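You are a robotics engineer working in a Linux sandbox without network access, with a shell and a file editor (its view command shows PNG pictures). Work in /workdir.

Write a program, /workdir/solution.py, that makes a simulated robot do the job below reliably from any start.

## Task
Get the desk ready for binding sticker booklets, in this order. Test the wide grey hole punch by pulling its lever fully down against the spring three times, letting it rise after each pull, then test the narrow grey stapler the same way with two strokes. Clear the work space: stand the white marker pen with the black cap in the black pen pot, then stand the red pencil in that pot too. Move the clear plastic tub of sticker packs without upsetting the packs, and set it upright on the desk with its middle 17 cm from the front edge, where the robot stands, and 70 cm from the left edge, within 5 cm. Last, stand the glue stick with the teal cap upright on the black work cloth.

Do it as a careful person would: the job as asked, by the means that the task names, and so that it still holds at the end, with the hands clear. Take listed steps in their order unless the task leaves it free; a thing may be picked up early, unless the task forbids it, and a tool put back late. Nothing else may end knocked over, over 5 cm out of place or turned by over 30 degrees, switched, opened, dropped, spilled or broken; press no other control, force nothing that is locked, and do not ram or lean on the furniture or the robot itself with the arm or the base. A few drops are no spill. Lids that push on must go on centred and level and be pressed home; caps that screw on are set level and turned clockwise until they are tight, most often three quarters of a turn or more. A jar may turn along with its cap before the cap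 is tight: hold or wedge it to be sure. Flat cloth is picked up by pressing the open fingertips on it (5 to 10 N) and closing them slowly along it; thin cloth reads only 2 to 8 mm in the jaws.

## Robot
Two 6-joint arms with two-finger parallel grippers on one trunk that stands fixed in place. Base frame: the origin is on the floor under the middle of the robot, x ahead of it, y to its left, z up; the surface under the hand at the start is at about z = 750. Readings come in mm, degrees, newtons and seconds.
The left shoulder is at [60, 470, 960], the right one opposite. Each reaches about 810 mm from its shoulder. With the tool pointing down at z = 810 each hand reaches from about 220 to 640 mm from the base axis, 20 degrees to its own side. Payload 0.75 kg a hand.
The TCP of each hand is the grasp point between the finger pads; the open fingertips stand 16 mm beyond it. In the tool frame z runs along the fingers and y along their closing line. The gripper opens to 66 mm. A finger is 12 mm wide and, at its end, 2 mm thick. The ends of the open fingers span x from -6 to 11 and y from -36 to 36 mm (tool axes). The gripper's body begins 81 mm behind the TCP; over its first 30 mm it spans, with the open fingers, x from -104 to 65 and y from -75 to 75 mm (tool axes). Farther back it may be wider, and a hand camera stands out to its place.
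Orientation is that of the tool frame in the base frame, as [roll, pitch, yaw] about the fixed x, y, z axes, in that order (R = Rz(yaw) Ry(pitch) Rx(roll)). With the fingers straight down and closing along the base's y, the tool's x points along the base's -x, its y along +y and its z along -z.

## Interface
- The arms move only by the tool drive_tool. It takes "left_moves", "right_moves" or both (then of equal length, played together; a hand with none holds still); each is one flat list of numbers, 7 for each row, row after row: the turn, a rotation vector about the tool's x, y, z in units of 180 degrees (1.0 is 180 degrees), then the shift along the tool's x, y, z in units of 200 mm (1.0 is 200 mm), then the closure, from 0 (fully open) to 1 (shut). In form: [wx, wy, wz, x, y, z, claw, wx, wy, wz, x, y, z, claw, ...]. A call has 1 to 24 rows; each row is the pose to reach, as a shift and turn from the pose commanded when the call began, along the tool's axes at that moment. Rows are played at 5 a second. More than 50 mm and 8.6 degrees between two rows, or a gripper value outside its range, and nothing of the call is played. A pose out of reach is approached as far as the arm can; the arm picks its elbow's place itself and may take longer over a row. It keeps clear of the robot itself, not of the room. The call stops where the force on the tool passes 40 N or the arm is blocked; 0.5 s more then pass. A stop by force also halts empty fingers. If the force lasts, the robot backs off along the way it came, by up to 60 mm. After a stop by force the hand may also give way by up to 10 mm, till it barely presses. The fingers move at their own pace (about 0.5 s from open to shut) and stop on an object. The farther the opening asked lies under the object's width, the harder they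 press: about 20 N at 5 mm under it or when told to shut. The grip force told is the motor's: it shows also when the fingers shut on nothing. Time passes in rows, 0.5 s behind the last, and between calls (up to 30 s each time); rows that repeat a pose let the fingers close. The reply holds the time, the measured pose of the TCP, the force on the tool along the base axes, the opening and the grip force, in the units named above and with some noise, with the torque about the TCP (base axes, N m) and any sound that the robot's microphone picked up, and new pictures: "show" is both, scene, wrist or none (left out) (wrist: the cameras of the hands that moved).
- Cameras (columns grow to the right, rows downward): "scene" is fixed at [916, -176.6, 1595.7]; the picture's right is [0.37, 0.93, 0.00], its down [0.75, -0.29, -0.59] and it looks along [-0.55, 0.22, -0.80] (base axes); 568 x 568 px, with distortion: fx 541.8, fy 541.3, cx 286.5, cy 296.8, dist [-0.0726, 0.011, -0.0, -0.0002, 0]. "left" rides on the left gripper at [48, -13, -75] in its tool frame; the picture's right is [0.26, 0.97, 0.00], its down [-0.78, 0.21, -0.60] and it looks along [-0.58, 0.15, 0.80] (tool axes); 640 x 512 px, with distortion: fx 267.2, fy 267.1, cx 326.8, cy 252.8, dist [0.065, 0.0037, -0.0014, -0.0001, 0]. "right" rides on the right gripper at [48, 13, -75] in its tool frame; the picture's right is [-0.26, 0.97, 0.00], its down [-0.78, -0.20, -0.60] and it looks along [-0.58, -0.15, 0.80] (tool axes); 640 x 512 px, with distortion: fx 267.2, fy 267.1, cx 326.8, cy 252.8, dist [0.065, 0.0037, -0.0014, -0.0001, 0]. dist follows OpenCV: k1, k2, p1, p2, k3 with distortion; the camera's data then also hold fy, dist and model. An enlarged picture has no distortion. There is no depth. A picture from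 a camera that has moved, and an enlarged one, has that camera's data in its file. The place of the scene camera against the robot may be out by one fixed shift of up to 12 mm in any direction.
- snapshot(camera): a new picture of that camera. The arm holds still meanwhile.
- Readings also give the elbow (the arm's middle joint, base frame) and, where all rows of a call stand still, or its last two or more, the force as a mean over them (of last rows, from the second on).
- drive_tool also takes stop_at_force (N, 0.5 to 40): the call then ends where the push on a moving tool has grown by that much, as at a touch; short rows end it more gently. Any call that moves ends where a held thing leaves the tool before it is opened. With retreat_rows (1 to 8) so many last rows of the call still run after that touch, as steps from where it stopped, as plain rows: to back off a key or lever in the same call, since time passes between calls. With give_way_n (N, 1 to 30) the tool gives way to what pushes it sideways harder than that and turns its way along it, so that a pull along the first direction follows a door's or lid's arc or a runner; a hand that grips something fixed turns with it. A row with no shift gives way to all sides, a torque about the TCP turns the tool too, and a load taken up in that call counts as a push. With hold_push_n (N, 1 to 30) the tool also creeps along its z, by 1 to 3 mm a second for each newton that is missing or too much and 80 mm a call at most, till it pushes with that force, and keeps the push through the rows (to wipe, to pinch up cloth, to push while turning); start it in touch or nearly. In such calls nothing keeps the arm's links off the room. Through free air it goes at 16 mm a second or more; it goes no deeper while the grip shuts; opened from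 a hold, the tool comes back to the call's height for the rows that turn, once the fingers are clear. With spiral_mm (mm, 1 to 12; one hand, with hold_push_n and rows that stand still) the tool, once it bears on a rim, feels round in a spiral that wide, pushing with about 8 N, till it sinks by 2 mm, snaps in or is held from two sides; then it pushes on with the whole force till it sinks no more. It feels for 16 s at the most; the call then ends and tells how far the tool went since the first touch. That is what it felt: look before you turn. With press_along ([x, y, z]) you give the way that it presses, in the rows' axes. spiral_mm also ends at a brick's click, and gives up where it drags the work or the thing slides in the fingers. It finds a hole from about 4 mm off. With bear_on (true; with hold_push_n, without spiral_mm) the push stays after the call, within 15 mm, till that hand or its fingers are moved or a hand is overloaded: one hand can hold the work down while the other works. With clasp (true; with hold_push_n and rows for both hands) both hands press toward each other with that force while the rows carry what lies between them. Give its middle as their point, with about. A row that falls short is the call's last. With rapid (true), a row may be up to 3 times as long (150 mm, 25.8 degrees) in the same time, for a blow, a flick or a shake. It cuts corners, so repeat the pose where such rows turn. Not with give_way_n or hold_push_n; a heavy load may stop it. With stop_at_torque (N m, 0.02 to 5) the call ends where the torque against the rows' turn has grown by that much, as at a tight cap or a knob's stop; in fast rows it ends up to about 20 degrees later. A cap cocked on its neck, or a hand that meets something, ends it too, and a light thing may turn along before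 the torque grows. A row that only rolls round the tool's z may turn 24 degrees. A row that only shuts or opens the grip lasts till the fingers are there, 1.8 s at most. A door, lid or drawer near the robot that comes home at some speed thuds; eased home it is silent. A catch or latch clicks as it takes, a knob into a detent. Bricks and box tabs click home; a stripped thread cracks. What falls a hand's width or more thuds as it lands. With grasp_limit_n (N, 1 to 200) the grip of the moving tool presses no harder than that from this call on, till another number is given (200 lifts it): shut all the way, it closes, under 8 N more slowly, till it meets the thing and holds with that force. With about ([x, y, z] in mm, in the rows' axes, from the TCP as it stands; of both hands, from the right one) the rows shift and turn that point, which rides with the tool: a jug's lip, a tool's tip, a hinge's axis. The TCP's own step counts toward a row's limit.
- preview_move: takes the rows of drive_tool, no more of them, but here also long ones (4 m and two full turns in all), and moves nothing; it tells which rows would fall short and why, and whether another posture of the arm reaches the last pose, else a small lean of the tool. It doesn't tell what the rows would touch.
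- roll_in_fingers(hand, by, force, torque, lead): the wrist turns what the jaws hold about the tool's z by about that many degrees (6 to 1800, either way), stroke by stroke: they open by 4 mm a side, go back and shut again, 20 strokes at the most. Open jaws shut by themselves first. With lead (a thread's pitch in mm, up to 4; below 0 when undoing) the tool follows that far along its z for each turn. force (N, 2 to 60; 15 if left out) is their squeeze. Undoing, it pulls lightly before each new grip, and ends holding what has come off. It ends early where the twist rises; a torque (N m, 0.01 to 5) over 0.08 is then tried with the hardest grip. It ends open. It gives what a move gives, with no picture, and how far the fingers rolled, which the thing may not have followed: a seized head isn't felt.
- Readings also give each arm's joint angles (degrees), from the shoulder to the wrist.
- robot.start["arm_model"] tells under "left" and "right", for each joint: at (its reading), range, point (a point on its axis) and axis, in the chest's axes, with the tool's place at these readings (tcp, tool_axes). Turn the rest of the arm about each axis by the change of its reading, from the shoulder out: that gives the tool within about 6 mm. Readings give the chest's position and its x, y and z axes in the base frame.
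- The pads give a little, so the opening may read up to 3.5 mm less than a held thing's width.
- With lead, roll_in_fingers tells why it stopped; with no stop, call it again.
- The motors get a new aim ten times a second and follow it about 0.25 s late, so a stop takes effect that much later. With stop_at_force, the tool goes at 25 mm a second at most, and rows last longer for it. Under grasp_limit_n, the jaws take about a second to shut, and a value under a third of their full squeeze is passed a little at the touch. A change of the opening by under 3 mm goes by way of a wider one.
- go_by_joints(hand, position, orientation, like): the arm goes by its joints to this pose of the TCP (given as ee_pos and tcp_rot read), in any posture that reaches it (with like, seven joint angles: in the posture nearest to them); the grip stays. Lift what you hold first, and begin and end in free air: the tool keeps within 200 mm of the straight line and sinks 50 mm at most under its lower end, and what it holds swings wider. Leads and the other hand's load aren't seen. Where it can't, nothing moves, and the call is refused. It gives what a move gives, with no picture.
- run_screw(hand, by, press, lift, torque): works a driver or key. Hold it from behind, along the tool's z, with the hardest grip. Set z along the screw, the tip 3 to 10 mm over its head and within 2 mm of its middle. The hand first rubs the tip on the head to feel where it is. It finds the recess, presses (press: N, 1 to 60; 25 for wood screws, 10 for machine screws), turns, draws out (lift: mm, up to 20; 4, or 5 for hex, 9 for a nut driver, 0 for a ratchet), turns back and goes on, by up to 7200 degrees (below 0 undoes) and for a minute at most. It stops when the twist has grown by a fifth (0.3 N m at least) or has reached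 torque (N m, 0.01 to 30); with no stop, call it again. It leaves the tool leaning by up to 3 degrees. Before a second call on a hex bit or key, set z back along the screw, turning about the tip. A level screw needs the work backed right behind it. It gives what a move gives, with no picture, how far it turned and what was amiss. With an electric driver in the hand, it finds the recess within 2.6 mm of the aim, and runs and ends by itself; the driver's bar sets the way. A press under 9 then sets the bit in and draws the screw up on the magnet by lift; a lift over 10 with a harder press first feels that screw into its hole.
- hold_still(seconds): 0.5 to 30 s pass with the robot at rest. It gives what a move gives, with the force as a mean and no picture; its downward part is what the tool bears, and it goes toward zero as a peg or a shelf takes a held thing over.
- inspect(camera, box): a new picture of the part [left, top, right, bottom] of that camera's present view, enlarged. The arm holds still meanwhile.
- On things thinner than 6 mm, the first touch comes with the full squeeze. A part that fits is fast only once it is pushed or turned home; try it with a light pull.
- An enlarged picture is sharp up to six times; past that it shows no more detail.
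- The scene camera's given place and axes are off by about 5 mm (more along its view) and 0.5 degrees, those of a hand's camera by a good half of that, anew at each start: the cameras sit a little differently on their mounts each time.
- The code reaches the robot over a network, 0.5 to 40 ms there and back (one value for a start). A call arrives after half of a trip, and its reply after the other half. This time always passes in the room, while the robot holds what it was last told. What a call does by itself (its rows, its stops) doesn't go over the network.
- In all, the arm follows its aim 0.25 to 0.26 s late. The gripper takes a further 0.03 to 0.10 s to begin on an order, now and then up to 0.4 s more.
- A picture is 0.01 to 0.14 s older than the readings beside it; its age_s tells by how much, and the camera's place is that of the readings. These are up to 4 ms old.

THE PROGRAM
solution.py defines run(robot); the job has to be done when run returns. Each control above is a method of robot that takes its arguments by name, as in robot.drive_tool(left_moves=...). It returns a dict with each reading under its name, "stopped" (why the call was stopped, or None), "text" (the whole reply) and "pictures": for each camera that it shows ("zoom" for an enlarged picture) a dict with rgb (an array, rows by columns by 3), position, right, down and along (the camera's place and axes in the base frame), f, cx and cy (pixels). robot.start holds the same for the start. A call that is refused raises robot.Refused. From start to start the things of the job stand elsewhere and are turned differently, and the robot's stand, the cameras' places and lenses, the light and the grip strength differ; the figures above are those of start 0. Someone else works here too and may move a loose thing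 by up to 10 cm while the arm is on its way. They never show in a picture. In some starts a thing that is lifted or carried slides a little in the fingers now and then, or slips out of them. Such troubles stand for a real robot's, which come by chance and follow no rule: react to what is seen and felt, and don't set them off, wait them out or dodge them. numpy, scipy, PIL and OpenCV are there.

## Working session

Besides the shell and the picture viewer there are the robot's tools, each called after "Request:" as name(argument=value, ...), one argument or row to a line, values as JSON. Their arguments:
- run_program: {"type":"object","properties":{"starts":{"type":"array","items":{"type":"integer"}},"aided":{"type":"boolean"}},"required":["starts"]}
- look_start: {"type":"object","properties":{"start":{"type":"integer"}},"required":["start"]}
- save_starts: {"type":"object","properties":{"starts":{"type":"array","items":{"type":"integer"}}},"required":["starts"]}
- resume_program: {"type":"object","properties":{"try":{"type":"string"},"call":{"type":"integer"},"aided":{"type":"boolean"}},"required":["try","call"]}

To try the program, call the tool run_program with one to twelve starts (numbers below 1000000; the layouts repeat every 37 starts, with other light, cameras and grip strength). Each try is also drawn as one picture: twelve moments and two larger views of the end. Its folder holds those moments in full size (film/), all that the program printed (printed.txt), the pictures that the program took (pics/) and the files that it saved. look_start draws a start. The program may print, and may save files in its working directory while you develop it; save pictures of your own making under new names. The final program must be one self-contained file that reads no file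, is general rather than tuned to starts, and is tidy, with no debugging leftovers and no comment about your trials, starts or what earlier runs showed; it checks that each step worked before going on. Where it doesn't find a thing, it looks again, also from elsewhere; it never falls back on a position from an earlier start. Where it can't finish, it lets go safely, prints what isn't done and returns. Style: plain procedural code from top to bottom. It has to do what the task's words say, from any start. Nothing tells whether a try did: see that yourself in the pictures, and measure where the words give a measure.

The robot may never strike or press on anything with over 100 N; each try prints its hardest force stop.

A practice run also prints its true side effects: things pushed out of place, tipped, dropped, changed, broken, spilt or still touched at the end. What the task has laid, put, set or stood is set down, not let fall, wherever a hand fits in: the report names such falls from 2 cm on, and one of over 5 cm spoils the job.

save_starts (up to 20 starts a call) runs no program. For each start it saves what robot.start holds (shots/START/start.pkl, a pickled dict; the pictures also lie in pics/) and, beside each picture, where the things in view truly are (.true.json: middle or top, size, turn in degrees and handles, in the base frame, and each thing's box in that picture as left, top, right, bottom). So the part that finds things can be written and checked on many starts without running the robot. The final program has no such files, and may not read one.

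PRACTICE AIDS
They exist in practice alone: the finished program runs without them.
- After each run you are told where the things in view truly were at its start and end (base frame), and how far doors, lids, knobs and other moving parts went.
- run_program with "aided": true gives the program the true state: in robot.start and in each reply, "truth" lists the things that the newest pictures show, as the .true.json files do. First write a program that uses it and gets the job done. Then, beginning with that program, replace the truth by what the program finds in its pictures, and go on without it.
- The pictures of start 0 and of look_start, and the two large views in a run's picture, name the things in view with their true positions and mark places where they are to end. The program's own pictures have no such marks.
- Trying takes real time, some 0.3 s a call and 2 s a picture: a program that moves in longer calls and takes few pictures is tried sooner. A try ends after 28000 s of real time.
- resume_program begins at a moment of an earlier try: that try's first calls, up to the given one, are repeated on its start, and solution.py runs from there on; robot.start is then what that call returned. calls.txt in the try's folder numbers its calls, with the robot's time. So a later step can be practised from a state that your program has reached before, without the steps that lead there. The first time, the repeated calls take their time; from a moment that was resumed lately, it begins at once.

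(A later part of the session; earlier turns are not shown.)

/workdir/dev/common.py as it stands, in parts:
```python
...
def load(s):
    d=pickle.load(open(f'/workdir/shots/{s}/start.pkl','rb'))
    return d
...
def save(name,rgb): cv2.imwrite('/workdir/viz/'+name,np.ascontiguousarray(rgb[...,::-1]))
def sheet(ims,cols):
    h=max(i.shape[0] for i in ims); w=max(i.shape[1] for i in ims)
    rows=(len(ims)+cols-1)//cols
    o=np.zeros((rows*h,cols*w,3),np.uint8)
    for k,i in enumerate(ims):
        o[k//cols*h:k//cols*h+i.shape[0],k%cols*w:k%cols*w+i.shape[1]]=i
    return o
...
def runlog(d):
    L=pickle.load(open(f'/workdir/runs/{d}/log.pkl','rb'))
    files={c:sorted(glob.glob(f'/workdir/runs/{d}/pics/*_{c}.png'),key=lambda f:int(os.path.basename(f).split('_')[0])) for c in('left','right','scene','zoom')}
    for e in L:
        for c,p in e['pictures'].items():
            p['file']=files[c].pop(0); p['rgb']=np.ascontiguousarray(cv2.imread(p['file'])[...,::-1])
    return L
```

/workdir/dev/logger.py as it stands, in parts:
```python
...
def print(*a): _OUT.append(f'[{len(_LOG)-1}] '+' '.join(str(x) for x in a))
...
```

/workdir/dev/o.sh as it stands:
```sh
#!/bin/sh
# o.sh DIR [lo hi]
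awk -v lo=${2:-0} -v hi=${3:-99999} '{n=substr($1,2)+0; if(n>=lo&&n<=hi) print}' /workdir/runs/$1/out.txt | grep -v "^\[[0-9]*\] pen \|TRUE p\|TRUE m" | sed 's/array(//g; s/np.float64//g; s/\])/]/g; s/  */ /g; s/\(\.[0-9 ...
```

Request:
run_program(
  starts=[23,24,26,27,28,29,30,33,35,36],
  aided=true,
)

```text
start 23: the program ran to its end; ended at 1121 s after 374 calls; force stops 0; side effects: none; picture: runs/019_start23/film.png
truly, at the start (base frame, mm): hole punch lever middle [330.0, -310.0, 808.0], turned to -0.0 degrees (shut 0.0, open 16.0); stapler arm middle [360.0, -131.0, 791.0], turned to -0.0 degrees (shut 0.0, open 9.0); marker pen middle [433.0, -14.0, 759.0], turned -103.0 degrees; pen pot top [592.0, 246.0, 754.0], turned -41.0 degrees; pencil middle [270.0, 40.0, 754.0], turned -139.0 degrees; sticker tub middle [639.0, -123.0, 783.0], turned -135.0 degrees; desk front strip top [275.0, -150.0, 750.0], turned -90.0 degrees; glue stick middle [379.0, -403.0, 798.0], turned -74.0 degrees; work cloth middle [567.0, -439.0, 751.0]; pencil middle [562.0, 235.0, 839.0], turned 21.0 degrees; stapler middle [360.0, -130.0, 766.0], turned -90.0 degrees; hole punch middle [340.0, -310.0, 769.0], turned -90.0 degrees; pen middle [588.0, 217.0, 825.0], turned 79.0 degrees; marker pen middle [581.0, 258.0, 821.0], turned 66.0 degrees; pen middle [613.0, 227.0, 825.0], turned 141.0 degrees; pen middle [598.0, 273.0, 825.0], turned -105.0 degrees
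truly, at the end (base frame, mm): hole punch lever middle [334.0, -310.0, 808.0], turned to -0.0 degrees (shut 0.0, open 16.0); stapler arm middle [360.0, -133.0, 791.0], turned to -0.0 degrees (shut 0.0, open 9.0); marker pen middle [465.0, 79.0, 760.0], turned 92.0 degrees; pen pot top [592.0, 246.0, 754.0], turned -41.0 degrees; pencil middle [270.0, 40.0, 754.0], turned -139.0 degrees; sticker tub middle [639.0, -123.0, 783.0], turned -135.0 degrees; desk front strip top [275.0, -150.0, 750.0], turned -90.0 degrees; glue stick middle [379.0, -403.0, 798.0], turned -74.0 degrees; work cloth middle [567.0, -439.0, 751.0]; index card middle [490.0, 640.0, 751.0], turned -87.0 degrees; hole punch middle [344.0, -310.0, 769.0], turned -90.0 degrees; index card middle [610.0, 640.0, 751.0], turned -90.0 degrees
truly, parts that move: hole punch lever turns from 0 (shut) to 16 (open) degrees: -0 at the start, -0 to 16 on the way, -0 at the end; stapler arm turns from 0 (shut) to 9 (open) degrees: -0 at the start, -0 to 9 on the way, -0 at the end; pen case lid turns from 0 (shut) to 115 (open) degrees: -0 at the start, -0 to -0 on the way, -0 at the end

start 24: the program ran to its end; ended at 789 s after 266 calls; force stops 0; side effects: none; picture: runs/019_start24/film.png
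truly, at the start (base frame, mm): hole punch lever middle [330.0, -110.0, 808.0], turned to -0.0 degrees (shut 0.0, open 16.0); stapler arm middle [360.0, 69.0, 791.0], turned to -0.0 degrees (shut 0.0, open 9.0); marker pen middle [482.0, 249.0, 759.0], turned 174.0 degrees; pen pot top [536.0, 398.0, 754.0], turned 57.0 degrees; pencil middle [337.0, 261.0, 754.0], turned -106.0 degrees; sticker tub middle [639.0, 77.0, 783.0], turned -135.0 degrees; desk front strip top [275.0, 50.0, 750.0], turned -90.0 degrees; glue stick middle [366.0, -241.0, 798.0], turned 73.0 degrees; work cloth middle [567.0, -239.0, 751.0]; pencil middle [551.0, 370.0, 839.0], turned 119.0 degrees; pen middle [508.0, 400.0, 825.0], turned -7.0 degrees; pencil middle [521.0, 426.0, 839.0], turned -62.0 degrees; marker pen middle [525.0, 385.0, 821.0], turned 164.0 degrees; pen middle [565.0, 398.0, 825.0], turned 177.0 degrees; pen middle [552.0, 421.0, 825.0], turned -121.0 degrees; pen pot middle [536.0, 398.0, 799.0], turned 57.0 degrees
truly, at the end (base frame, mm): hole punch lever middle [333.0, -110.0, 808.0], turned to -0.0 degrees (shut 0.0, open 16.0); stapler arm middle [361.0, 68.0, 791.0], turned to -0.0 degrees (shut 0.0, open 9.0); marker pen middle [541.0, 400.0, 821.0], turned 33.0 degrees; pen pot top [537.0, 398.0, 754.0], turned 57.0 degrees; pencil middle [562.0, 379.0, 840.0], turned 143.0 degrees; sticker tub middle [323.0, 258.0, 783.0], turned -179.0 degrees; desk front strip top [275.0, 50.0, 750.0], turned -90.0 degrees; glue stick middle [480.0, -367.0, 800.0], turned 70.0 degrees; work cloth middle [567.0, -239.0, 751.0]; pencil middle [522.0, 426.0, 839.0], turned -62.0 degrees; pen middle [508.0, 400.0, 825.0], turned -7.0 degrees; pen middle [552.0, 421.0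, 825.0], turned -117.0 degrees; marker pen middle [526.0, 385.0, 821.0], turned 164.0 degrees; index card middle [490.0, 840.0, 751.0], turned -87.0 degrees; pond sticker pack middle [333.0, 309.0, 771.0], turned -179.0 degrees; pencil middle [551.0, 369.0, 839.0], turned 118.0 degrees
truly, parts that move: hole punch lever turns from 0 (shut) to 16 (open) degrees: -0 at the start, -0 to 16 on the way, -0 at the end; stapler arm turns from 0 (shut) to 9 (open) degrees: -0 at the start, -0 to 9 on the way, -0 at the end; pen case lid turns from 0 (shut) to 115 (open) degrees: -0 at the start, -0 to -0 on the way, -0 at the end

start 26: the program ran to its end; ended at 887 s after 332 calls; force stops 0; side effects: none; picture: runs/019_start26/film.png
truly, at the start (base frame, mm): hole punch lever middle [330.0, -310.0, 808.0], turned to -0.0 degrees (shut 0.0, open 16.0); stapler arm middle [360.0, -131.0, 791.0], turned to -0.0 degrees (shut 0.0, open 9.0); marker pen middle [469.0, -41.0, 759.0], turned 90.0 degrees; pen pot top [552.0, 153.0, 754.0], turned 140.0 degrees; pencil middle [339.0, 5.0, 754.0], turned -14.0 degrees; sticker tub middle [639.0, -123.0, 783.0], turned -135.0 degrees; desk front strip top [275.0, -150.0, 750.0], turned -90.0 degrees; glue stick middle [383.0, -419.0, 798.0], turned -64.0 degrees; work cloth middle [567.0, -439.0, 751.0]; pencil middle [522.0, 141.0, 839.0], turned 21.0 degrees; hole punch middle [340.0, -310.0, 769.0], turned -90.0 degrees; pen middle [547.0, 125.0, 825.0], turned 76.0 degrees; pen middle [531.0, 171.0, 825.0], turned -38.0 degrees; stapler middle [360.0, -130.0, 766.0], turned -90.0 degrees; marker pen middle [563.0, 141.0, 821.0], turned -113.0 degrees; pen middle [556.0, 181.0, 825.0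], turned -100.0 degrees
truly, at the end (base frame, mm): hole punch lever middle [334.0, -310.0, 808.0], turned to -0.0 degrees (shut 0.0, open 16.0); stapler arm middle [360.0, -133.0, 791.0], turned to -0.0 degrees (shut 0.0, open 9.0); marker pen middle [548.0, 155.0, 821.0], turned -45.0 degrees; pencil middle [542.0, 184.0, 840.0], turned -77.0 degrees; sticker tub middle [343.0, 58.0, 783.0], turned -26.0 degrees; desk front strip top [275.0, -150.0, 750.0], turned -90.0 degrees; glue stick middle [482.0, -565.0, 800.0], turned -67.0 degrees; work cloth middle [567.0, -439.0, 751.0]; hole punch middle [345.0, -310.0, 769.0], turned -90.0 degrees
truly, parts that move: hole punch lever turns from 0 (shut) to 16 (open) degrees: -0 at the start, -0 to 16 on the way, -0 at the end; stapler arm turns from 0 (shut) to 9 (open) degrees: -0 at the start, -0 to 9 on the way, -0 at the end; pen case lid turns from 0 (shut) to 115 (open) degrees: -0 at the start, -0 to -0 on the way, -0 at the end; print key slides from 0 (shut) to 2 (open) mm: -0 at the start, -0 to -0 on the way, -0 at the end; resin lamp switch slides from 0 (shut) to 12 (open) mm: 0 at the start, 0 to 0 on the way, 0 at the end

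start 27: the program ran to its end; ended at 765 s after 270 calls; force stops 0; side effects: none; picture: runs/019_start27/film.png
truly, at the start (base frame, mm): hole punch lever middle [330.0, -110.0, 808.0], turned to -0.0 degrees (shut 0.0, open 16.0); stapler arm middle [360.0, 69.0, 791.0], turned to -0.0 degrees (shut 0.0, open 9.0); marker pen middle [426.0, 58.0, 759.0], turned -93.0 degrees; pen pot top [600.0, 375.0, 754.0], turned -65.0 degrees; pencil middle [334.0, 225.0, 754.0], turned 153.0 degrees; sticker tub middle [639.0, 77.0, 783.0], turned -135.0 degrees; desk front strip top [275.0, 50.0, 750.0], turned -90.0 degrees; glue stick middle [343.0, -203.0, 798.0], turned -85.0 degrees; work cloth middle [567.0, -239.0, 751.0]; hole punch middle [340.0, -110.0, 769.0], turned -90.0 degrees; stapler middle [360.0, 70.0, 766.0], turned -90.0 degrees; pebble sticker pack middle [628.0, 52.0, 781.0], turned -135.0 degrees; rosy sticker pack middle [640.0, 37.0, 787.0], turned -135.0 degrees; pen case lid middle [661.0, -146.0, 772.0], turned to -0.0 degrees (shut 0.0, open 115.0); checked sticker pack middle [606.0, 90.0, 776.0], turned -135.0 degrees; landscape sticker pack middle [643.0, 44.0, 786.0], turned -135.0 degrees
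truly, at the end (base frame, mm): hole punch lever middle [333.0, -110.0, 808.0], turned to -0.0 degrees (shut 0.0, open 16.0); stapler arm middle [360.0, 68.0, 791.0], turned to -0.0 degrees (shut 0.0, open 9.0); marker pen middle [605.0, 370.0, 821.0], turned -2.0 degrees; pen pot top [600.0, 375.0, 754.0], turned -65.0 degrees; pencil middle [628.0, 361.0, 839.0], turned -159.0 degrees; sticker tub middle [324.0, 255.0, 783.0], turned -163.0 degrees; desk front strip top [275.0, 50.0, 750.0], turned -90.0 degrees; glue stick middle [485.0, -366.0, 800.0], turned -87.0 degrees; work cloth middle [567.0, -239.0, 751.0]; letter sheet middle [530.0, -815.0, 750.0]; pond sticker pack middle [319.0, 307.0, 770.0], turned -163.0 degrees; lilac sticker pack middle [317.0, 306.0, 769.0], turned -163.0 degrees; night sticker pack middle [317.0, 303.0, 770.0], turned -163.0 degrees; moon sticker pack middle [345.0, 301.0, 774.0], turned -163.0 degrees; tulip sticker pack middle [316.0, 295.0, 774.0], turned -163.0 degrees; rosebud sticker pack middle [313.0, 291.0, 775.0], turned -163.0 degrees
truly, parts that move: hole punch lever turns from 0 (shut) to 16 (open) degrees: -0 at the start, -0 to 16 on the way, -0 at the end; stapler arm turns from 0 (shut) to 9 (open) degrees: -0 at the start, -0 to 9 on the way, -0 at the end; pen case lid turns from 0 (shut) to 115 (open) degrees: -0 at the start, -0 to -0 on the way, -0 at the end; resin lamp switch slides from 0 (shut) to 12 (open) mm: 0 at the start, 0 to 0 on the way, 0 at the end

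start 28: the program ran to its end; ended at 466 s after 169 calls; force stops 0; side effects: none; picture: runs/019_start28/film.png
truly, at the start (base frame, mm): hole punch lever middle [330.0, -310.0, 808.0], turned to -0.0 degrees (shut 0.0, open 16.0); stapler arm middle [360.0, -131.0, 791.0], turned to -0.0 degrees (shut 0.0, open 9.0); marker pen middle [474.0, -33.0, 759.0], turned 86.0 degrees; pencil middle [285.0, 37.0, 754.0], turned 92.0 degrees; sticker tub middle [639.0, -123.0, 783.0], turned -135.0 degrees; desk front strip top [275.0, -150.0, 750.0], turned -90.0 degrees; glue stick middle [342.0, -427.0, 798.0], turned 80.0 degrees; work cloth middle [567.0, -439.0, 751.0]; hole punch middle [340.0, -310.0, 769.0], turned -90.0 degrees; stapler middle [360.0, -130.0, 766.0], turned -90.0 degrees; pencil middle [543.0, 227.0, 839.0], turned 73.0 degrees; marker pen middle [536.0, 257.0, 821.0], turned 118.0 degrees; pen middle [573.0, 237.0, 825.0], turned 131.0 degrees; pen middle [535.0, 280.0, 825.0], turned -53.0 degrees; pond sticker pack middle [610.0, -79.0, 769.0], turned -135.0 degrees; lilac sticker pack middle [610.0, -82.0, 768.0], turned -135.0 degrees
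truly, at the end (base frame, mm): hole punch lever middle [334.0, -310.0, 808.0], turned to -0.0 degrees (shut 0.0, open 16.0); stapler arm middle [360.0, -131.0, 791.0], turned to -0.0 degrees (shut 0.0, open 9.0); marker pen middle [474.0, -33.0, 759.0], turned 86.0 degrees; pencil middle [285.0, 37.0, 754.0], turned 92.0 degrees; sticker tub middle [639.0, -123.0, 783.0], turned -135.0 degrees; desk front strip top [275.0, -150.0, 750.0], turned -90.0 degrees; glue stick middle [342.0, -427.0, 798.0], turned 80.0 degrees; work cloth middle [567.0, -439.0, 751.0]; index card middle [490.0, 640.0, 751.0], turned -87.0 degrees; hole punch middle [344.0, -310.0, 769.0], turned -90.0 degrees; index card middle [610.0, 640.0, 751.0], turned -90.0 degrees
truly, parts that move: hole punch lever turns from 0 (shut) to 16 (open) degrees: -0 at the start, -0 to 16 on the way, -0 at the end; stapler arm turns from 0 (shut) to 9 (open) degrees: -0 at the start, -0 to -0 on the way, -0 at the end; pen case lid turns from 0 (shut) to 115 (open) degrees: -0 at the start, -0 to -0 on the way, -0 at the end

start 29: the program ran to its end; ended at 813 s after 297 calls; force stops 0; side effects: none; picture: runs/019_start29/film.png
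truly, at the start (base frame, mm): hole punch lever middle [280.0, -110.0, 808.0], turned to -0.0 degrees (shut 0.0, open 16.0); stapler arm middle [310.0, 69.0, 791.0], turned to -0.0 degrees (shut 0.0, open 9.0); marker pen middle [394.0, 83.0, 759.0], turned 96.0 degrees; pen pot top [629.0, 321.0, 754.0], turned -114.0 degrees; pencil middle [307.0, 313.0, 754.0], turned 41.0 degrees; sticker tub middle [589.0, 77.0, 783.0], turned -135.0 degrees; desk front strip top [225.0, 50.0, 750.0], turned -90.0 degrees; glue stick middle [306.0, -204.0, 798.0], turned -81.0 degrees; work cloth middle [517.0, -239.0, 751.0]; hole punch middle [290.0, -110.0, 769.0], turned -90.0 degrees; stapler middle [310.0, 70.0, 766.0], turned -90.0 degrees; pebble sticker pack middle [578.0, 52.0, 781.0], turned -135.0 degrees; rosy sticker pack middle [590.0, 37.0, 787.0], turned -135.0 degrees; checked sticker pack middle [556.0, 90.0, 776.0], turned -135.0 degrees; landscape sticker pack middle [593.0, 44.0, 786.0], turned -135.0 degrees; star sticker book middle [564.0, 89.0, 774.0], turned -135.0 degrees
truly, at the end (base frame, mm): hole punch lever middle [284.0, -109.0, 808.0], turned to -0.0 degrees (shut 0.0, open 16.0); stapler arm middle [310.0, 68.0, 791.0], turned to -0.0 degrees (shut 0.0, open 9.0); marker pen middle [622.0, 317.0, 821.0], turned 14.0 degrees; pen pot top [629.0, 321.0, 754.0], turned -114.0 degrees; pencil middle [635.0, 290.0, 840.0], turned -57.0 degrees; sticker tub middle [277.0, 272.0, 783.0], turned 90.0 degrees; desk front strip top [225.0, 50.0, 750.0], turned -90.0 degrees; glue stick middle [434.0, -368.0, 800.0], turned -83.0 degrees; work cloth middle [517.0, -239.0, 751.0]; index card middle [440.0, 840.0, 751.0], turned -87.0 degrees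; letter sheet middle [480.0, -815.0, 750.0]; rosy sticker pack middle [247.0, 300.0, 787.0], turned 90.0 degrees; pebble sticker pack middle [266.0, 298.0, 781.0], turned 90.0 degrees; landscape sticker pack middle [250.0, 293.0, 787.0], turned 90.0 degrees; checked sticker pack middle [309.0, 287.0, 776.0], turned 90.0 degrees; bunny sticker pack middle [284.0, 272.0, 783.0], turned 90.0 degrees
truly, parts that move: hole punch lever turns from 0 (shut) to 16 (open) degrees: -0 at the start, -0 to 16 on the way, -0 at the end; stapler arm turns from 0 (shut) to 9 (open) degrees: -0 at the start, -0 to 9 on the way, -0 at the end; pen case lid turns from 0 (shut) to 115 (open) degrees: -0 at the start, -0 to -0 on the way, -0 at the end; resin lamp switch slides from 0 (shut) to 12 (open) mm: 0 at the start, 0 to 0 on the way, 0 at the end

start 30: the program ran to its end; ended at 4605 s after 1440 calls; force stops 0; side effects: none; picture: runs/019_start30/film.png
truly, at the start (base frame, mm): hole punch lever middle [330.0, -110.0, 808.0], turned to -0.0 degrees (shut 0.0, open 16.0); stapler arm middle [360.0, 69.0, 791.0], turned to -0.0 degrees (shut 0.0, open 9.0); marker pen middle [454.0, 229.0, 759.0], turned -64.0 degrees; pen pot top [574.0, 302.0, 754.0], turned -123.0 degrees; pencil middle [321.0, 276.0, 754.0], turned 42.0 degrees; sticker tub middle [639.0, 77.0, 783.0], turned -135.0 degrees; desk front strip top [275.0, 50.0, 750.0], turned -90.0 degrees; glue stick middle [370.0, -245.0, 798.0], turned 67.0 degrees; work cloth middle [567.0, -239.0, 751.0]; hole punch middle [340.0, -110.0, 769.0], turned -90.0 degrees; stapler middle [360.0, 70.0, 766.0], turned -90.0 degrees; pen middle [545.0, 302.0, 825.0], turned -3.0 degrees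; pencil middle [559.0, 330.0, 839.0], turned -61.0 degrees; pen middle [558.0, 279.0, 825.0], turned 59.0 degrees; pencil middle [589.0, 273.0, 839.0], turned 118.0 degrees; marker pen middle [585.0, 315.0, 821.0], turned -17.0 degrees
truly, at the end (base frame, mm): hole punch lever middle [333.0, -110.0, 808.0], turned to -0.0 degrees (shut 0.0, open 16.0); stapler arm middle [360.0, 68.0, 791.0], turned to -0.0 degrees (shut 0.0, open 9.0); marker pen middle [454.0, 229.0, 759.0], turned -64.0 degrees; pen pot top [574.0, 302.0, 754.0], turned -123.0 degrees; pencil middle [321.0, 276.0, 754.0], turned 42.0 degrees; sticker tub middle [639.0, 77.0, 783.0], turned -135.0 degrees; desk front strip top [275.0, 50.0, 750.0], turned -90.0 degrees; glue stick middle [370.0, -245.0, 798.0], turned 67.0 degrees; work cloth middle [567.0, -239.0, 751.0]; index card middle [490.0, 840.0, 751.0], turned -87.0 degrees; letter sheet middle [530.0, -815.0, 750.0]
truly, parts that move: hole punch lever turns from 0 (shut) to 16 (open) degrees: -0 at the start, -0 to 16 on the way, -0 at the end; stapler arm turns from 0 (shut) to 9 (open) degrees: -0 at the start, -0 to 9 on the way, -0 at the end; pen case lid turns from 0 (shut) to 115 (open) degrees: -0 at the start, -0 to -0 on the way, -0 at the end; resin lamp switch slides from 0 (shut) to 12 (open) mm: 0 at the start, 0 to 0 on the way, 0 at the end

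start 33: the program ran to its end; ended at 889 s after 314 calls; force stops 0; side effects: none; picture: runs/019_start33/film.png
truly, at the start (base frame, mm): hole punch lever middle [330.0, -110.0, 808.0], turned to -0.0 degrees (shut 0.0, open 16.0); stapler arm middle [360.0, 69.0, 791.0], turned to -0.0 degrees (shut 0.0, open 9.0); marker pen middle [426.0, 80.0, 759.0], turned -110.0 degrees; pencil middle [365.0, 270.0, 754.0], turned -170.0 degrees; sticker tub middle [639.0, 77.0, 783.0], turned -135.0 degrees; desk front strip top [275.0, 50.0, 750.0], turned -90.0 degrees; glue stick middle [336.0, -208.0, 798.0], turned 138.0 degrees; work cloth middle [567.0, -239.0, 751.0]; hole punch middle [340.0, -110.0, 769.0], turned -90.0 degrees; stapler middle [360.0, 70.0, 766.0], turned -90.0 degrees; pen middle [516.0, 379.0, 825.0], turned 14.0 degrees; pencil middle [519.0, 408.0, 839.0], turned -41.0 degrees; pencil middle [567.0, 366.0, 839.0], turned 140.0 degrees; marker pen middle [537.0, 371.0, 821.0], turned -176.0 degrees; pen middle [550.0, 414.0, 825.0], turned -100.0 degrees; pen middle [570.0, 397.0, 825.0], turned -162.0 degrees
truly, at the end (base frame, mm): hole punch lever middle [334.0, -109.0, 808.0], turned to -0.0 degrees (shut 0.0, open 16.0); stapler arm middle [361.0, 67.0, 791.0], turned to -0.0 degrees (shut 0.0, open 9.0); marker pen middle [538.0, 393.0, 821.0], turned -52.0 degrees; pencil middle [511.0, 384.0, 840.0], turned -2.0 degrees; sticker tub middle [321.0, 261.0, 783.0], turned -173.0 degrees; desk front strip top [275.0, 50.0, 750.0], turned -90.0 degrees; glue stick middle [483.0, -361.0, 800.0], turned 138.0 degrees; work cloth middle [567.0, -239.0, 751.0]; pencil middle [519.0, 408.0, 839.0], turned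 -42.0 degrees; pen middle [550.0, 414.0, 825.0], turned -99.0 degrees; pen middle [520.0, 374.0, 824.0], turned 61.0 degrees; pond sticker pack middle [325.0, 313.0, 770.0], turned -173.0 degrees; lilac sticker pack middle [323.0, 312.0, 768.0], turned -173.0 degrees; night sticker pack middle [322.0, 308.0, 770.0], turned -173.0 degrees; tulip sticker pack middle [320.0, 301.0, 775.0], turned -173.0 degrees; rosebud sticker pack middle [316.0, 298.0, 776.0], turned -173.0 degrees
truly, parts that move: hole punch lever turns from 0 (shut) to 16 (open) degrees: -0 at the start, -0 to 16 on the way, -0 at the end; stapler arm turns from 0 (shut) to 9 (open) degrees: -0 at the start, -0 to 9 on the way, -0 at the end; pen case lid turns from 0 (shut) to 115 (open) degrees: -0 at the start, -0 to -0 on the way, -0 at the end; resin lamp switch slides from 0 (shut) to 12 (open) mm: 0 at the start, 0 to 0 on the way, 0 at the end

start 35: the program did not end by itself; ended at 83 s after 37 calls; force stops 0; side effects: none; picture: runs/019_start35/film.png
truly, at the start (base frame, mm): hole punch lever middle [330.0, -310.0, 808.0], turned to -0.0 degrees (shut 0.0, open 16.0); stapler arm middle [360.0, -131.0, 791.0], turned to -0.0 degrees (shut 0.0, open 9.0); marker pen middle [434.0, -18.0, 759.0], turned 79.0 degrees; pen pot top [562.0, 267.0, 754.0], turned -6.0 degrees; pencil middle [290.0, 164.0, 754.0], turned 168.0 degrees; sticker tub middle [639.0, -123.0, 783.0], turned -135.0 degrees; desk front strip top [275.0, -150.0, 750.0], turned -90.0 degrees; glue stick middle [381.0, -436.0, 798.0], turned -41.0 degrees; work cloth middle [567.0, -439.0, 751.0]; stapler middle [360.0, -130.0, 766.0], turned -90.0 degrees; pencil middle [544.0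, 241.0, 839.0], turned 56.0 degrees; hole punch middle [340.0, -310.0, 769.0], turned -90.0 degrees; pen middle [575.0, 241.0, 825.0], turned 114.0 degrees; pond sticker pack middle [610.0, -79.0, 769.0], turned -135.0 degrees; lilac sticker pack middle [610.0, -82.0, 768.0], turned -135.0 degrees; night sticker pack middle [613.0, -85.0, 770.0], turned -135.0 degrees
truly, at the end (base frame, mm): hole punch lever middle [330.0, -310.0, 808.0], turned to -0.0 degrees (shut 0.0, open 16.0); stapler arm middle [360.0, -131.0, 791.0], turned to -0.0 degrees (shut 0.0, open 9.0); marker pen middle [434.0, -18.0, 759.0], turned 79.0 degrees; pen pot top [562.0, 267.0, 754.0], turned -6.0 degrees; pencil middle [290.0, 164.0, 754.0], turned 168.0 degrees; sticker tub middle [639.0, -123.0, 783.0], turned -135.0 degrees; desk front strip top [275.0, -150.0, 750.0], turned -90.0 degrees; glue stick middle [381.0, -436.0, 798.0], turned -41.0 degrees; work cloth middle [567.0, -439.0, 751.0]; index card middle [490.0, 640.0, 751.0], turned -87.0 degrees; hole punch middle [340.0, -310.0, 769.0], turned -90.0 degrees; index card middle [610.0, 640.0, 751.0], turned -90.0 degrees
truly, parts that move: hole punch lever turns from 0 (shut) to 16 (open) degrees: -0 at the start, -0 to -0 on the way, -0 at the end; stapler arm turns from 0 (shut) to 9 (open) degrees: -0 at the start, -0 to -0 on the way, -0 at the end; pen case lid turns from 0 (shut) to 115 (open) degrees: -0 at the start, -0 to -0 on the way, -0 at the end

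start 36: the program ran to its end; ended at 791 s after 281 calls; force stops 0; side effects: none; picture: runs/019_start36/film.png
truly, at the start (base frame, mm): hole punch lever middle [330.0, -110.0, 808.0], turned to -0.0 degrees (shut 0.0, open 16.0); stapler arm middle [360.0, 69.0, 791.0], turned to -0.0 degrees (shut 0.0, open 9.0); marker pen middle [376.0, 206.0, 759.0], turned -3.0 degrees; pen pot top [614.0, 283.0, 754.0], turned 138.0 degrees; pencil middle [400.0, 333.0, 754.0], turned 38.0 degrees; sticker tub middle [639.0, 77.0, 783.0], turned -135.0 degrees; desk front strip top [275.0, 50.0, 750.0], turned -90.0 degrees; glue stick middle [336.0, -205.0, 798.0], turned 169.0 degrees; work cloth middle [567.0, -239.0, 751.0]; hole punch middle [340.0, -110.0, 769.0], turned -90.0 degrees; stapler middle [360.0, 70.0, 766.0], turned -90.0 degrees; pencil middle [584.0, 273.0, 839.0], turned 19.0 degrees; pebble sticker pack middle [628.0, 52.0, 781.0], turned -135.0 degrees; checked sticker pack middle [606.0, 90.0, 776.0], turned -135.0 degrees; rosy sticker pack middle [640.0, 37.0, 787.0], turned -135.0 degrees; pen middle [594.0, 303.0, 825.0], turned -40.0 degrees
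truly, at the end (base frame, mm): hole punch lever middle [334.0, -109.0, 808.0], turned to -0.0 degrees (shut 0.0, open 16.0); stapler arm middle [360.0, 68.0, 791.0], turned to -0.0 degrees (shut 0.0, open 9.0); marker pen middle [614.0, 289.0, 821.0], turned -52.0 degrees; pen pot top [614.0, 283.0, 754.0], turned 138.0 degrees; pencil middle [636.0, 307.0, 840.0], turned -151.0 degrees; sticker tub middle [322.0, 259.0, 783.0], turned -168.0 degrees; desk front strip top [275.0, 50.0, 750.0], turned -90.0 degrees; glue stick middle [480.0, -366.0, 800.0], turned 167.0 degrees; work cloth middle [567.0, -239.0, 751.0]; pond sticker pack middle [321.0, 311.0, 769.0], turned -168.0 degrees; lilac sticker pack middle [320.0, 310.0, 768.0], turned -168.0 degrees; index card middle [490.0, 840.0, 751.0], turned -87.0 degrees; night sticker pack middle [320.0, 306.0, 770.0], turned -168.0 degrees; tulip sticker pack middle [318.0, 298.0, 775.0], turned -168.0 degrees; moon sticker pack middle [347.0, 302.0, 774.0], turned -168.0 degrees; rosebud sticker pack middle [315.0, 295.0, 776.0], turned -168.0 degrees
truly, parts that move: hole punch lever turns from 0 (shut) to 16 (open) degrees: -0 at the start, -0 to 16 on the way, -0 at the end; stapler arm turns from 0 (shut) to 9 (open) degrees: -0 at the start, -0 to 9 on the way, -0 at the end; pen case lid turns from 0 (shut) to 115 (open) degrees: -0 at the start, -0 to -0 on the way, -0 at the end; resin lamp switch slides from 0 (shut) to 12 (open) mm: 0 at the start, 0 to 0 on the way, 0 at the end
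```

```bash
cd /workdir/dev; for s in 23 28 30 35; do echo "== $s"; cat ../runs/019_start$s/printed.txt | tail -5 | cut -c1-300; grep -h "Trouble\|Not done\|CRASH" ../runs/019_start$s/out.txt | cut -c1-200; done; ls ../runs/019_start35; tail -5 ../runs/019_start35/calls.txt; for s in 24 26 27 29 33 36; do echo "== $s"; grep -h "Trouble\|Not done\|CRASH\|does not show" ../runs/019_start$s/out.txt | cut -c1-200; done; free -m; ps aux --sort=-%mem | head -5
```

```text
== 23
[125] Trouble: the left arm was stopped on its way.
[162] Trouble: the held rod is not to be seen.
[210] Trouble: the held rod is not to be seen.
[261] Trouble: the held rod is not to be seen.
[311] Trouble: the held rod is not to be seen.
[358] Trouble: the held rod is not to be seen.
[374] Not done: standing the marker in the pen pot, standing the pencil in the pen pot, moving the tub, standing the glue stick on the cloth.
== 28
[89] Trouble: the stapler has been moved.
[103] Trouble: the stapler has been moved.
[117] Trouble: the stapler has been moved.
[139] Trouble: the stapler has been moved.
[153] Trouble: the stapler has been moved.
[167] Trouble: the stapler has been moved.
[169] Not done: testing the stapler, standing the marker in the pen pot, standing the pencil in the pen pot, moving the tub, standing the glue stick on the cloth.
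== 30
[295] Trouble: the marker does not stay in its place.
[496] Trouble: the marker does not stay in its place.
[732] Trouble: the marker does not stay in its place.
[968] Trouble: the marker does not stay in its place.
[1204] Trouble: the marker does not stay in its place.
[1440] Trouble: the marker does not stay in its place.
[1440] Not done: standing the marker in the pen pot, standing the pencil in the pen pot, moving the tub, standing the glue stick on the cloth.
== 35
calls.txt
film
film.png
pics
printed.txt
solution.py
33 73.0 s snapshot
34 76.7 s drive_tool
35 76.7 s snapshot
36 80.1 s drive_tool
37 83.2 s drive_tool
== 24
== 26
== 27
== 29
[239] Trouble: the tub does not stand at its goal.
== 33
== 36
               total        used        free      shared  buff/cache   available
Mem:            3987         318        3739          13         106        3668
Swap:              0           0           0
USER       PID %CPU %MEM    VSZ   RSS TTY      STAT START   TIME COMMAND
root         1  0.7  0.3  68444 13996 ?        S<Ll Dec21   4:54 /process_api --firecracker-init --addr 0.0.0.0:2024 --max-ws-buffer-size 32768 --block-local-connections --log-vsock-port 5002 --control-vsock-port 5001 --listen-vsock-port 2024 --tcp-readiness-only --auth-required
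agent    12928  0.0  0.1   7112  4228 ?        R    05:04   0:00 ps aux --sort=-%mem
agent      447  0.0  0.0   6040  3368 ?        Ss   Dec21   0:01 bash /dev/fd/3grep: ../runs/019_start35/out.txt: No such file or directory
```

```bash
cd /workdir/dev; dmesg 2>/dev/null | tail -5; cat ../runs/019_start35/printed.txt | head; ./o.sh 019_start28 60 105; echo; ./o.sh 019_start30 90 175; echo; ./o.sh 019_start23 95 215
```

```text
[60] press 19.44 18.4 [ -4. 0. -19.4] [3.4, 5.3, 18.4] None
[61] press 19.83 26.7 [ -3.8 -0. -19.8] [3.5, 4.3, 26.7] None
[67] press 19.85 15.3 [ -5.3 -0.2 -19.9] [-5.0, -0.2, 15.3] None
[68] press 19.95 21.2 [ -5.3 -0.3 -20. ] [-6.7, -0.1, 21.2] None
[69] press 20.04 25.9 [ -5.2 -0.3 -20. ] [-3.2, 0.2, 25.9] None
[80] fit ['stapler'] [ 363.3 -139.2 750. ] -87 [0.82, 0.83, 0.8, 0.82]
[83] fit ['stapler'] [ 361.3 -132.2 750. ] 91 [0.88, 0.84, 0.86, 0.84]
[86] fit ['stapler'] [ 361.9 -131.4 750. ] 92 [0.83, 0.81, 0.67, 0.83]
[89] fit ['stapler'] [ 361.2 -138.8 750. ] -88 [0.77, 0.75, 0.65, 0.75]
[89] last look stapler ([ 0. , 0. , 179.6], [-7.4, 1. , 0. ])
[89] Trouble: the stapler has been moved.
[89] 
[96] fit ['stapler'] [ 360.6 -130.9 750. ] 91 [0.88, 0.8, 0.87, 0.81]
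[100] fit ['stapler'] [ 361.7 -131.7 750. ] 91 [0.83, 0.81, 0.82, 0.83]
[103] fit ['stapler'] [ 361.7 -136.4 750. ] -88 [0.76, 0.75, 0.77, 0.76]
[103] last look stapler ([ -0. , -0. , -178.2], [-4.7, 0.1, 0. ])
[103] Trouble: the stapler has been moved.
[103] 

[99] fit ['pen pot'] [579.1 304.9 750. ] 0 [0.96, 0.28, 0.72, 0.96]
[99] top red marker [ 10.5 11.3 136.2] [ -0.2 -0.7 -57.3] 0.9
[106] fit ['marker'] [464.5 220.6 759. ] 115 [0.46, 0.4, 0.38, 0.44]
[109] fit ['marker'] [465.3 220.2 759. ] 115 [0.43, 0.39, 0.25, 0.43]
[143] fit ['marker'] [460.5 231.6 759. ] 116 [0.67, 0.48, 0.08]
[147] fit ['marker'] [464.1 220.8 759. ] 115 [0.43, 0.39, 0.25, 0.43]

[105] fit ['pen pot'] [589.4 245. 750. ] 0 [0.92, 0.29, 0.79, 0.92]
[105] top red marker [-10. 12.7 138.8] [ -0.1 0.8 -57.3] 0.92
[111] fit ['marker'] [431.3 -16.3 759. ] 76 [0.62, 0.53, 0.53, 0.6]
[117] fit ['marker'] [431.9 -14.3 759. ] 76 [0.48, 0.53, 0.44, 0.53]
[117] last look marker ([ 0. , 0. , -0.1], [ 2.1, -0.1, 0. ])
[119] take marker ([-0.1, 0.4, 0.1], [ 1.3, 1. , -0.1]) 15.7 [-11.2, 7.0, 6.9]
[123] entry ((11.87), [7.5, 0. , 0. ], 19.0, -54) 648
[125] Trouble: the left arm was stopped on its way.
[125] 
[132] fit ['marker'] [455.3 61.4 759. ] 107 [0.73, 0.7, 0.69, 0.0]
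[137] fit ['pen pot'] [589.1 245.6 750. ] 0 [0.93, 0.33, 0.49, 0.93]
[137] top red marker [ -9.7 11.7 138.7] [ -0.1 0.5 -57.3] 0.9
[144] fit ['marker'] [456.6 58.6 759. ] 103 [0.65, 0.64, 0.49, 0.49]
[151] fit ['marker'] [455.1 61.3 759. ] 108 [0.59, 0.47, 0.56, 0.47]
[151] last look marker ([0. , 0. , 4.8], [2.9, 0.8, 0. ])
[153] take marker ([ 0. , 0. , -0.1], [-0.5, -1.5, 1.2]) 16.7 [-5.8, 4.0, 7.1]
[157] entry ((12.23), [9. , 1.5, 0. ], 19.0, -48) 648
[162] fit ['pen pot'] [589.3 246. 750. ] 0 [0.88, 0.28, 0.29, 0.88]
[162] held False [2.3] [3.6] ([ 0. , -0.2, 0.3], [-0.8, -1. , 0.3]) tip [598. 253.3 940.6] axis [ 0.1 -0.1]
[162] Trouble: the held rod is not to be seen.
[162] 
[173] down ([-0.1, -0.2, -0.6], [-0.2, 0.5, 0.8]) [3.7, -1.9, 5.9]
[173] TRUE sticker tub [639.0, -123.0, 783.0] yaw -135.0 tilt 0 [750.0, 816.0]
[173] TRUE glue stick [379.0, -403.0, 798.0] yaw -74.0 tilt 0 [750.0, 847.0]
[186] fit ['pen pot'] [588.9 245.8 750. ] 0 [0.91, 0.33, 0.77, 0.91]
[186] top red marker [ -9.4 11. 138.9] [ -0.3 2.2 -57.3] 0.93
[193] fit ['marker'] [455.1 54.6 759. ] 100 [0.66, 0.52, 0.62, 0.52]
[199] fit ['marker'] [454.8 56.7 759. ] 104 [0.57, 0.46, 0.4, 0.46]
[199] last look marker ([0. , 0. , 4.7], [ 2.1, -0. , 0. ])
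[201] take marker ([-0. , -0.2, 0.1], [-1.5, -0.3, 0.3]) 17.0 [-8.5, 3.9, 6.6]
[205] entry ((9.27), [9. , 1.5, 0. ], 19.0, -48) 648
[210] fit ['pen pot'] [589. 246. 750.] 0 [0.89, 0.29, 0.29, 0.89]
[210] held False [2.1] [3.8] ([ 0. , -0.6, -0.8], [1.3, 0.2, 0.5]) tip [596.4 251.6 944.4] axis [1.6 0.4]
[210] Trouble: the held rod is not to be seen.
[210] 
```

```bash
cd /workdir/dev; python3 - <<'E'
from common import *
ims=[]
for d,ns in(('019_start28',(79,80,88,89)),('019_start30',(108,109)),('019_start23',(161,162,150))):
    L=runlog(d) if d!='019_start30' else None
    if L is None:
        import glob,os
        Lg=pickle.load(open(f'/workdir/runs/{d}/log.pkl','rb'))
        files={c:sorted(glob.glob(f'/workdir/runs/{d}/pics/*_{c}.png'),key=lambda f:int(os.path.basename(f).split('_')[0])) for c in('left','right','scene','zoom')}
        print({c:len(f) for c,f in files.items()})
        for e in Lg[:120]:
            for c,p in e['pictures'].items(): p['rgb']=np.ascontiguousarray(cv2.imread(files[c].pop(0))[...,::-1])
        L=Lg
    for n in ns:
        for c,p in L[n]['pictures'].items():
            im=cv2.resize(p['rgb'],None,fx=.72,fy=.72,interpolation=cv2.INTER_AREA); cv2.putText(im,d[4:]+' %d'%n,(3,14),0,.5,(255,255,0),1); ims.append(im)
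save('a.png',sheet(ims,3))
E
```

```text
{'left': 284, 'right': 219, 'scene': 45, 'zoom': 52}
```

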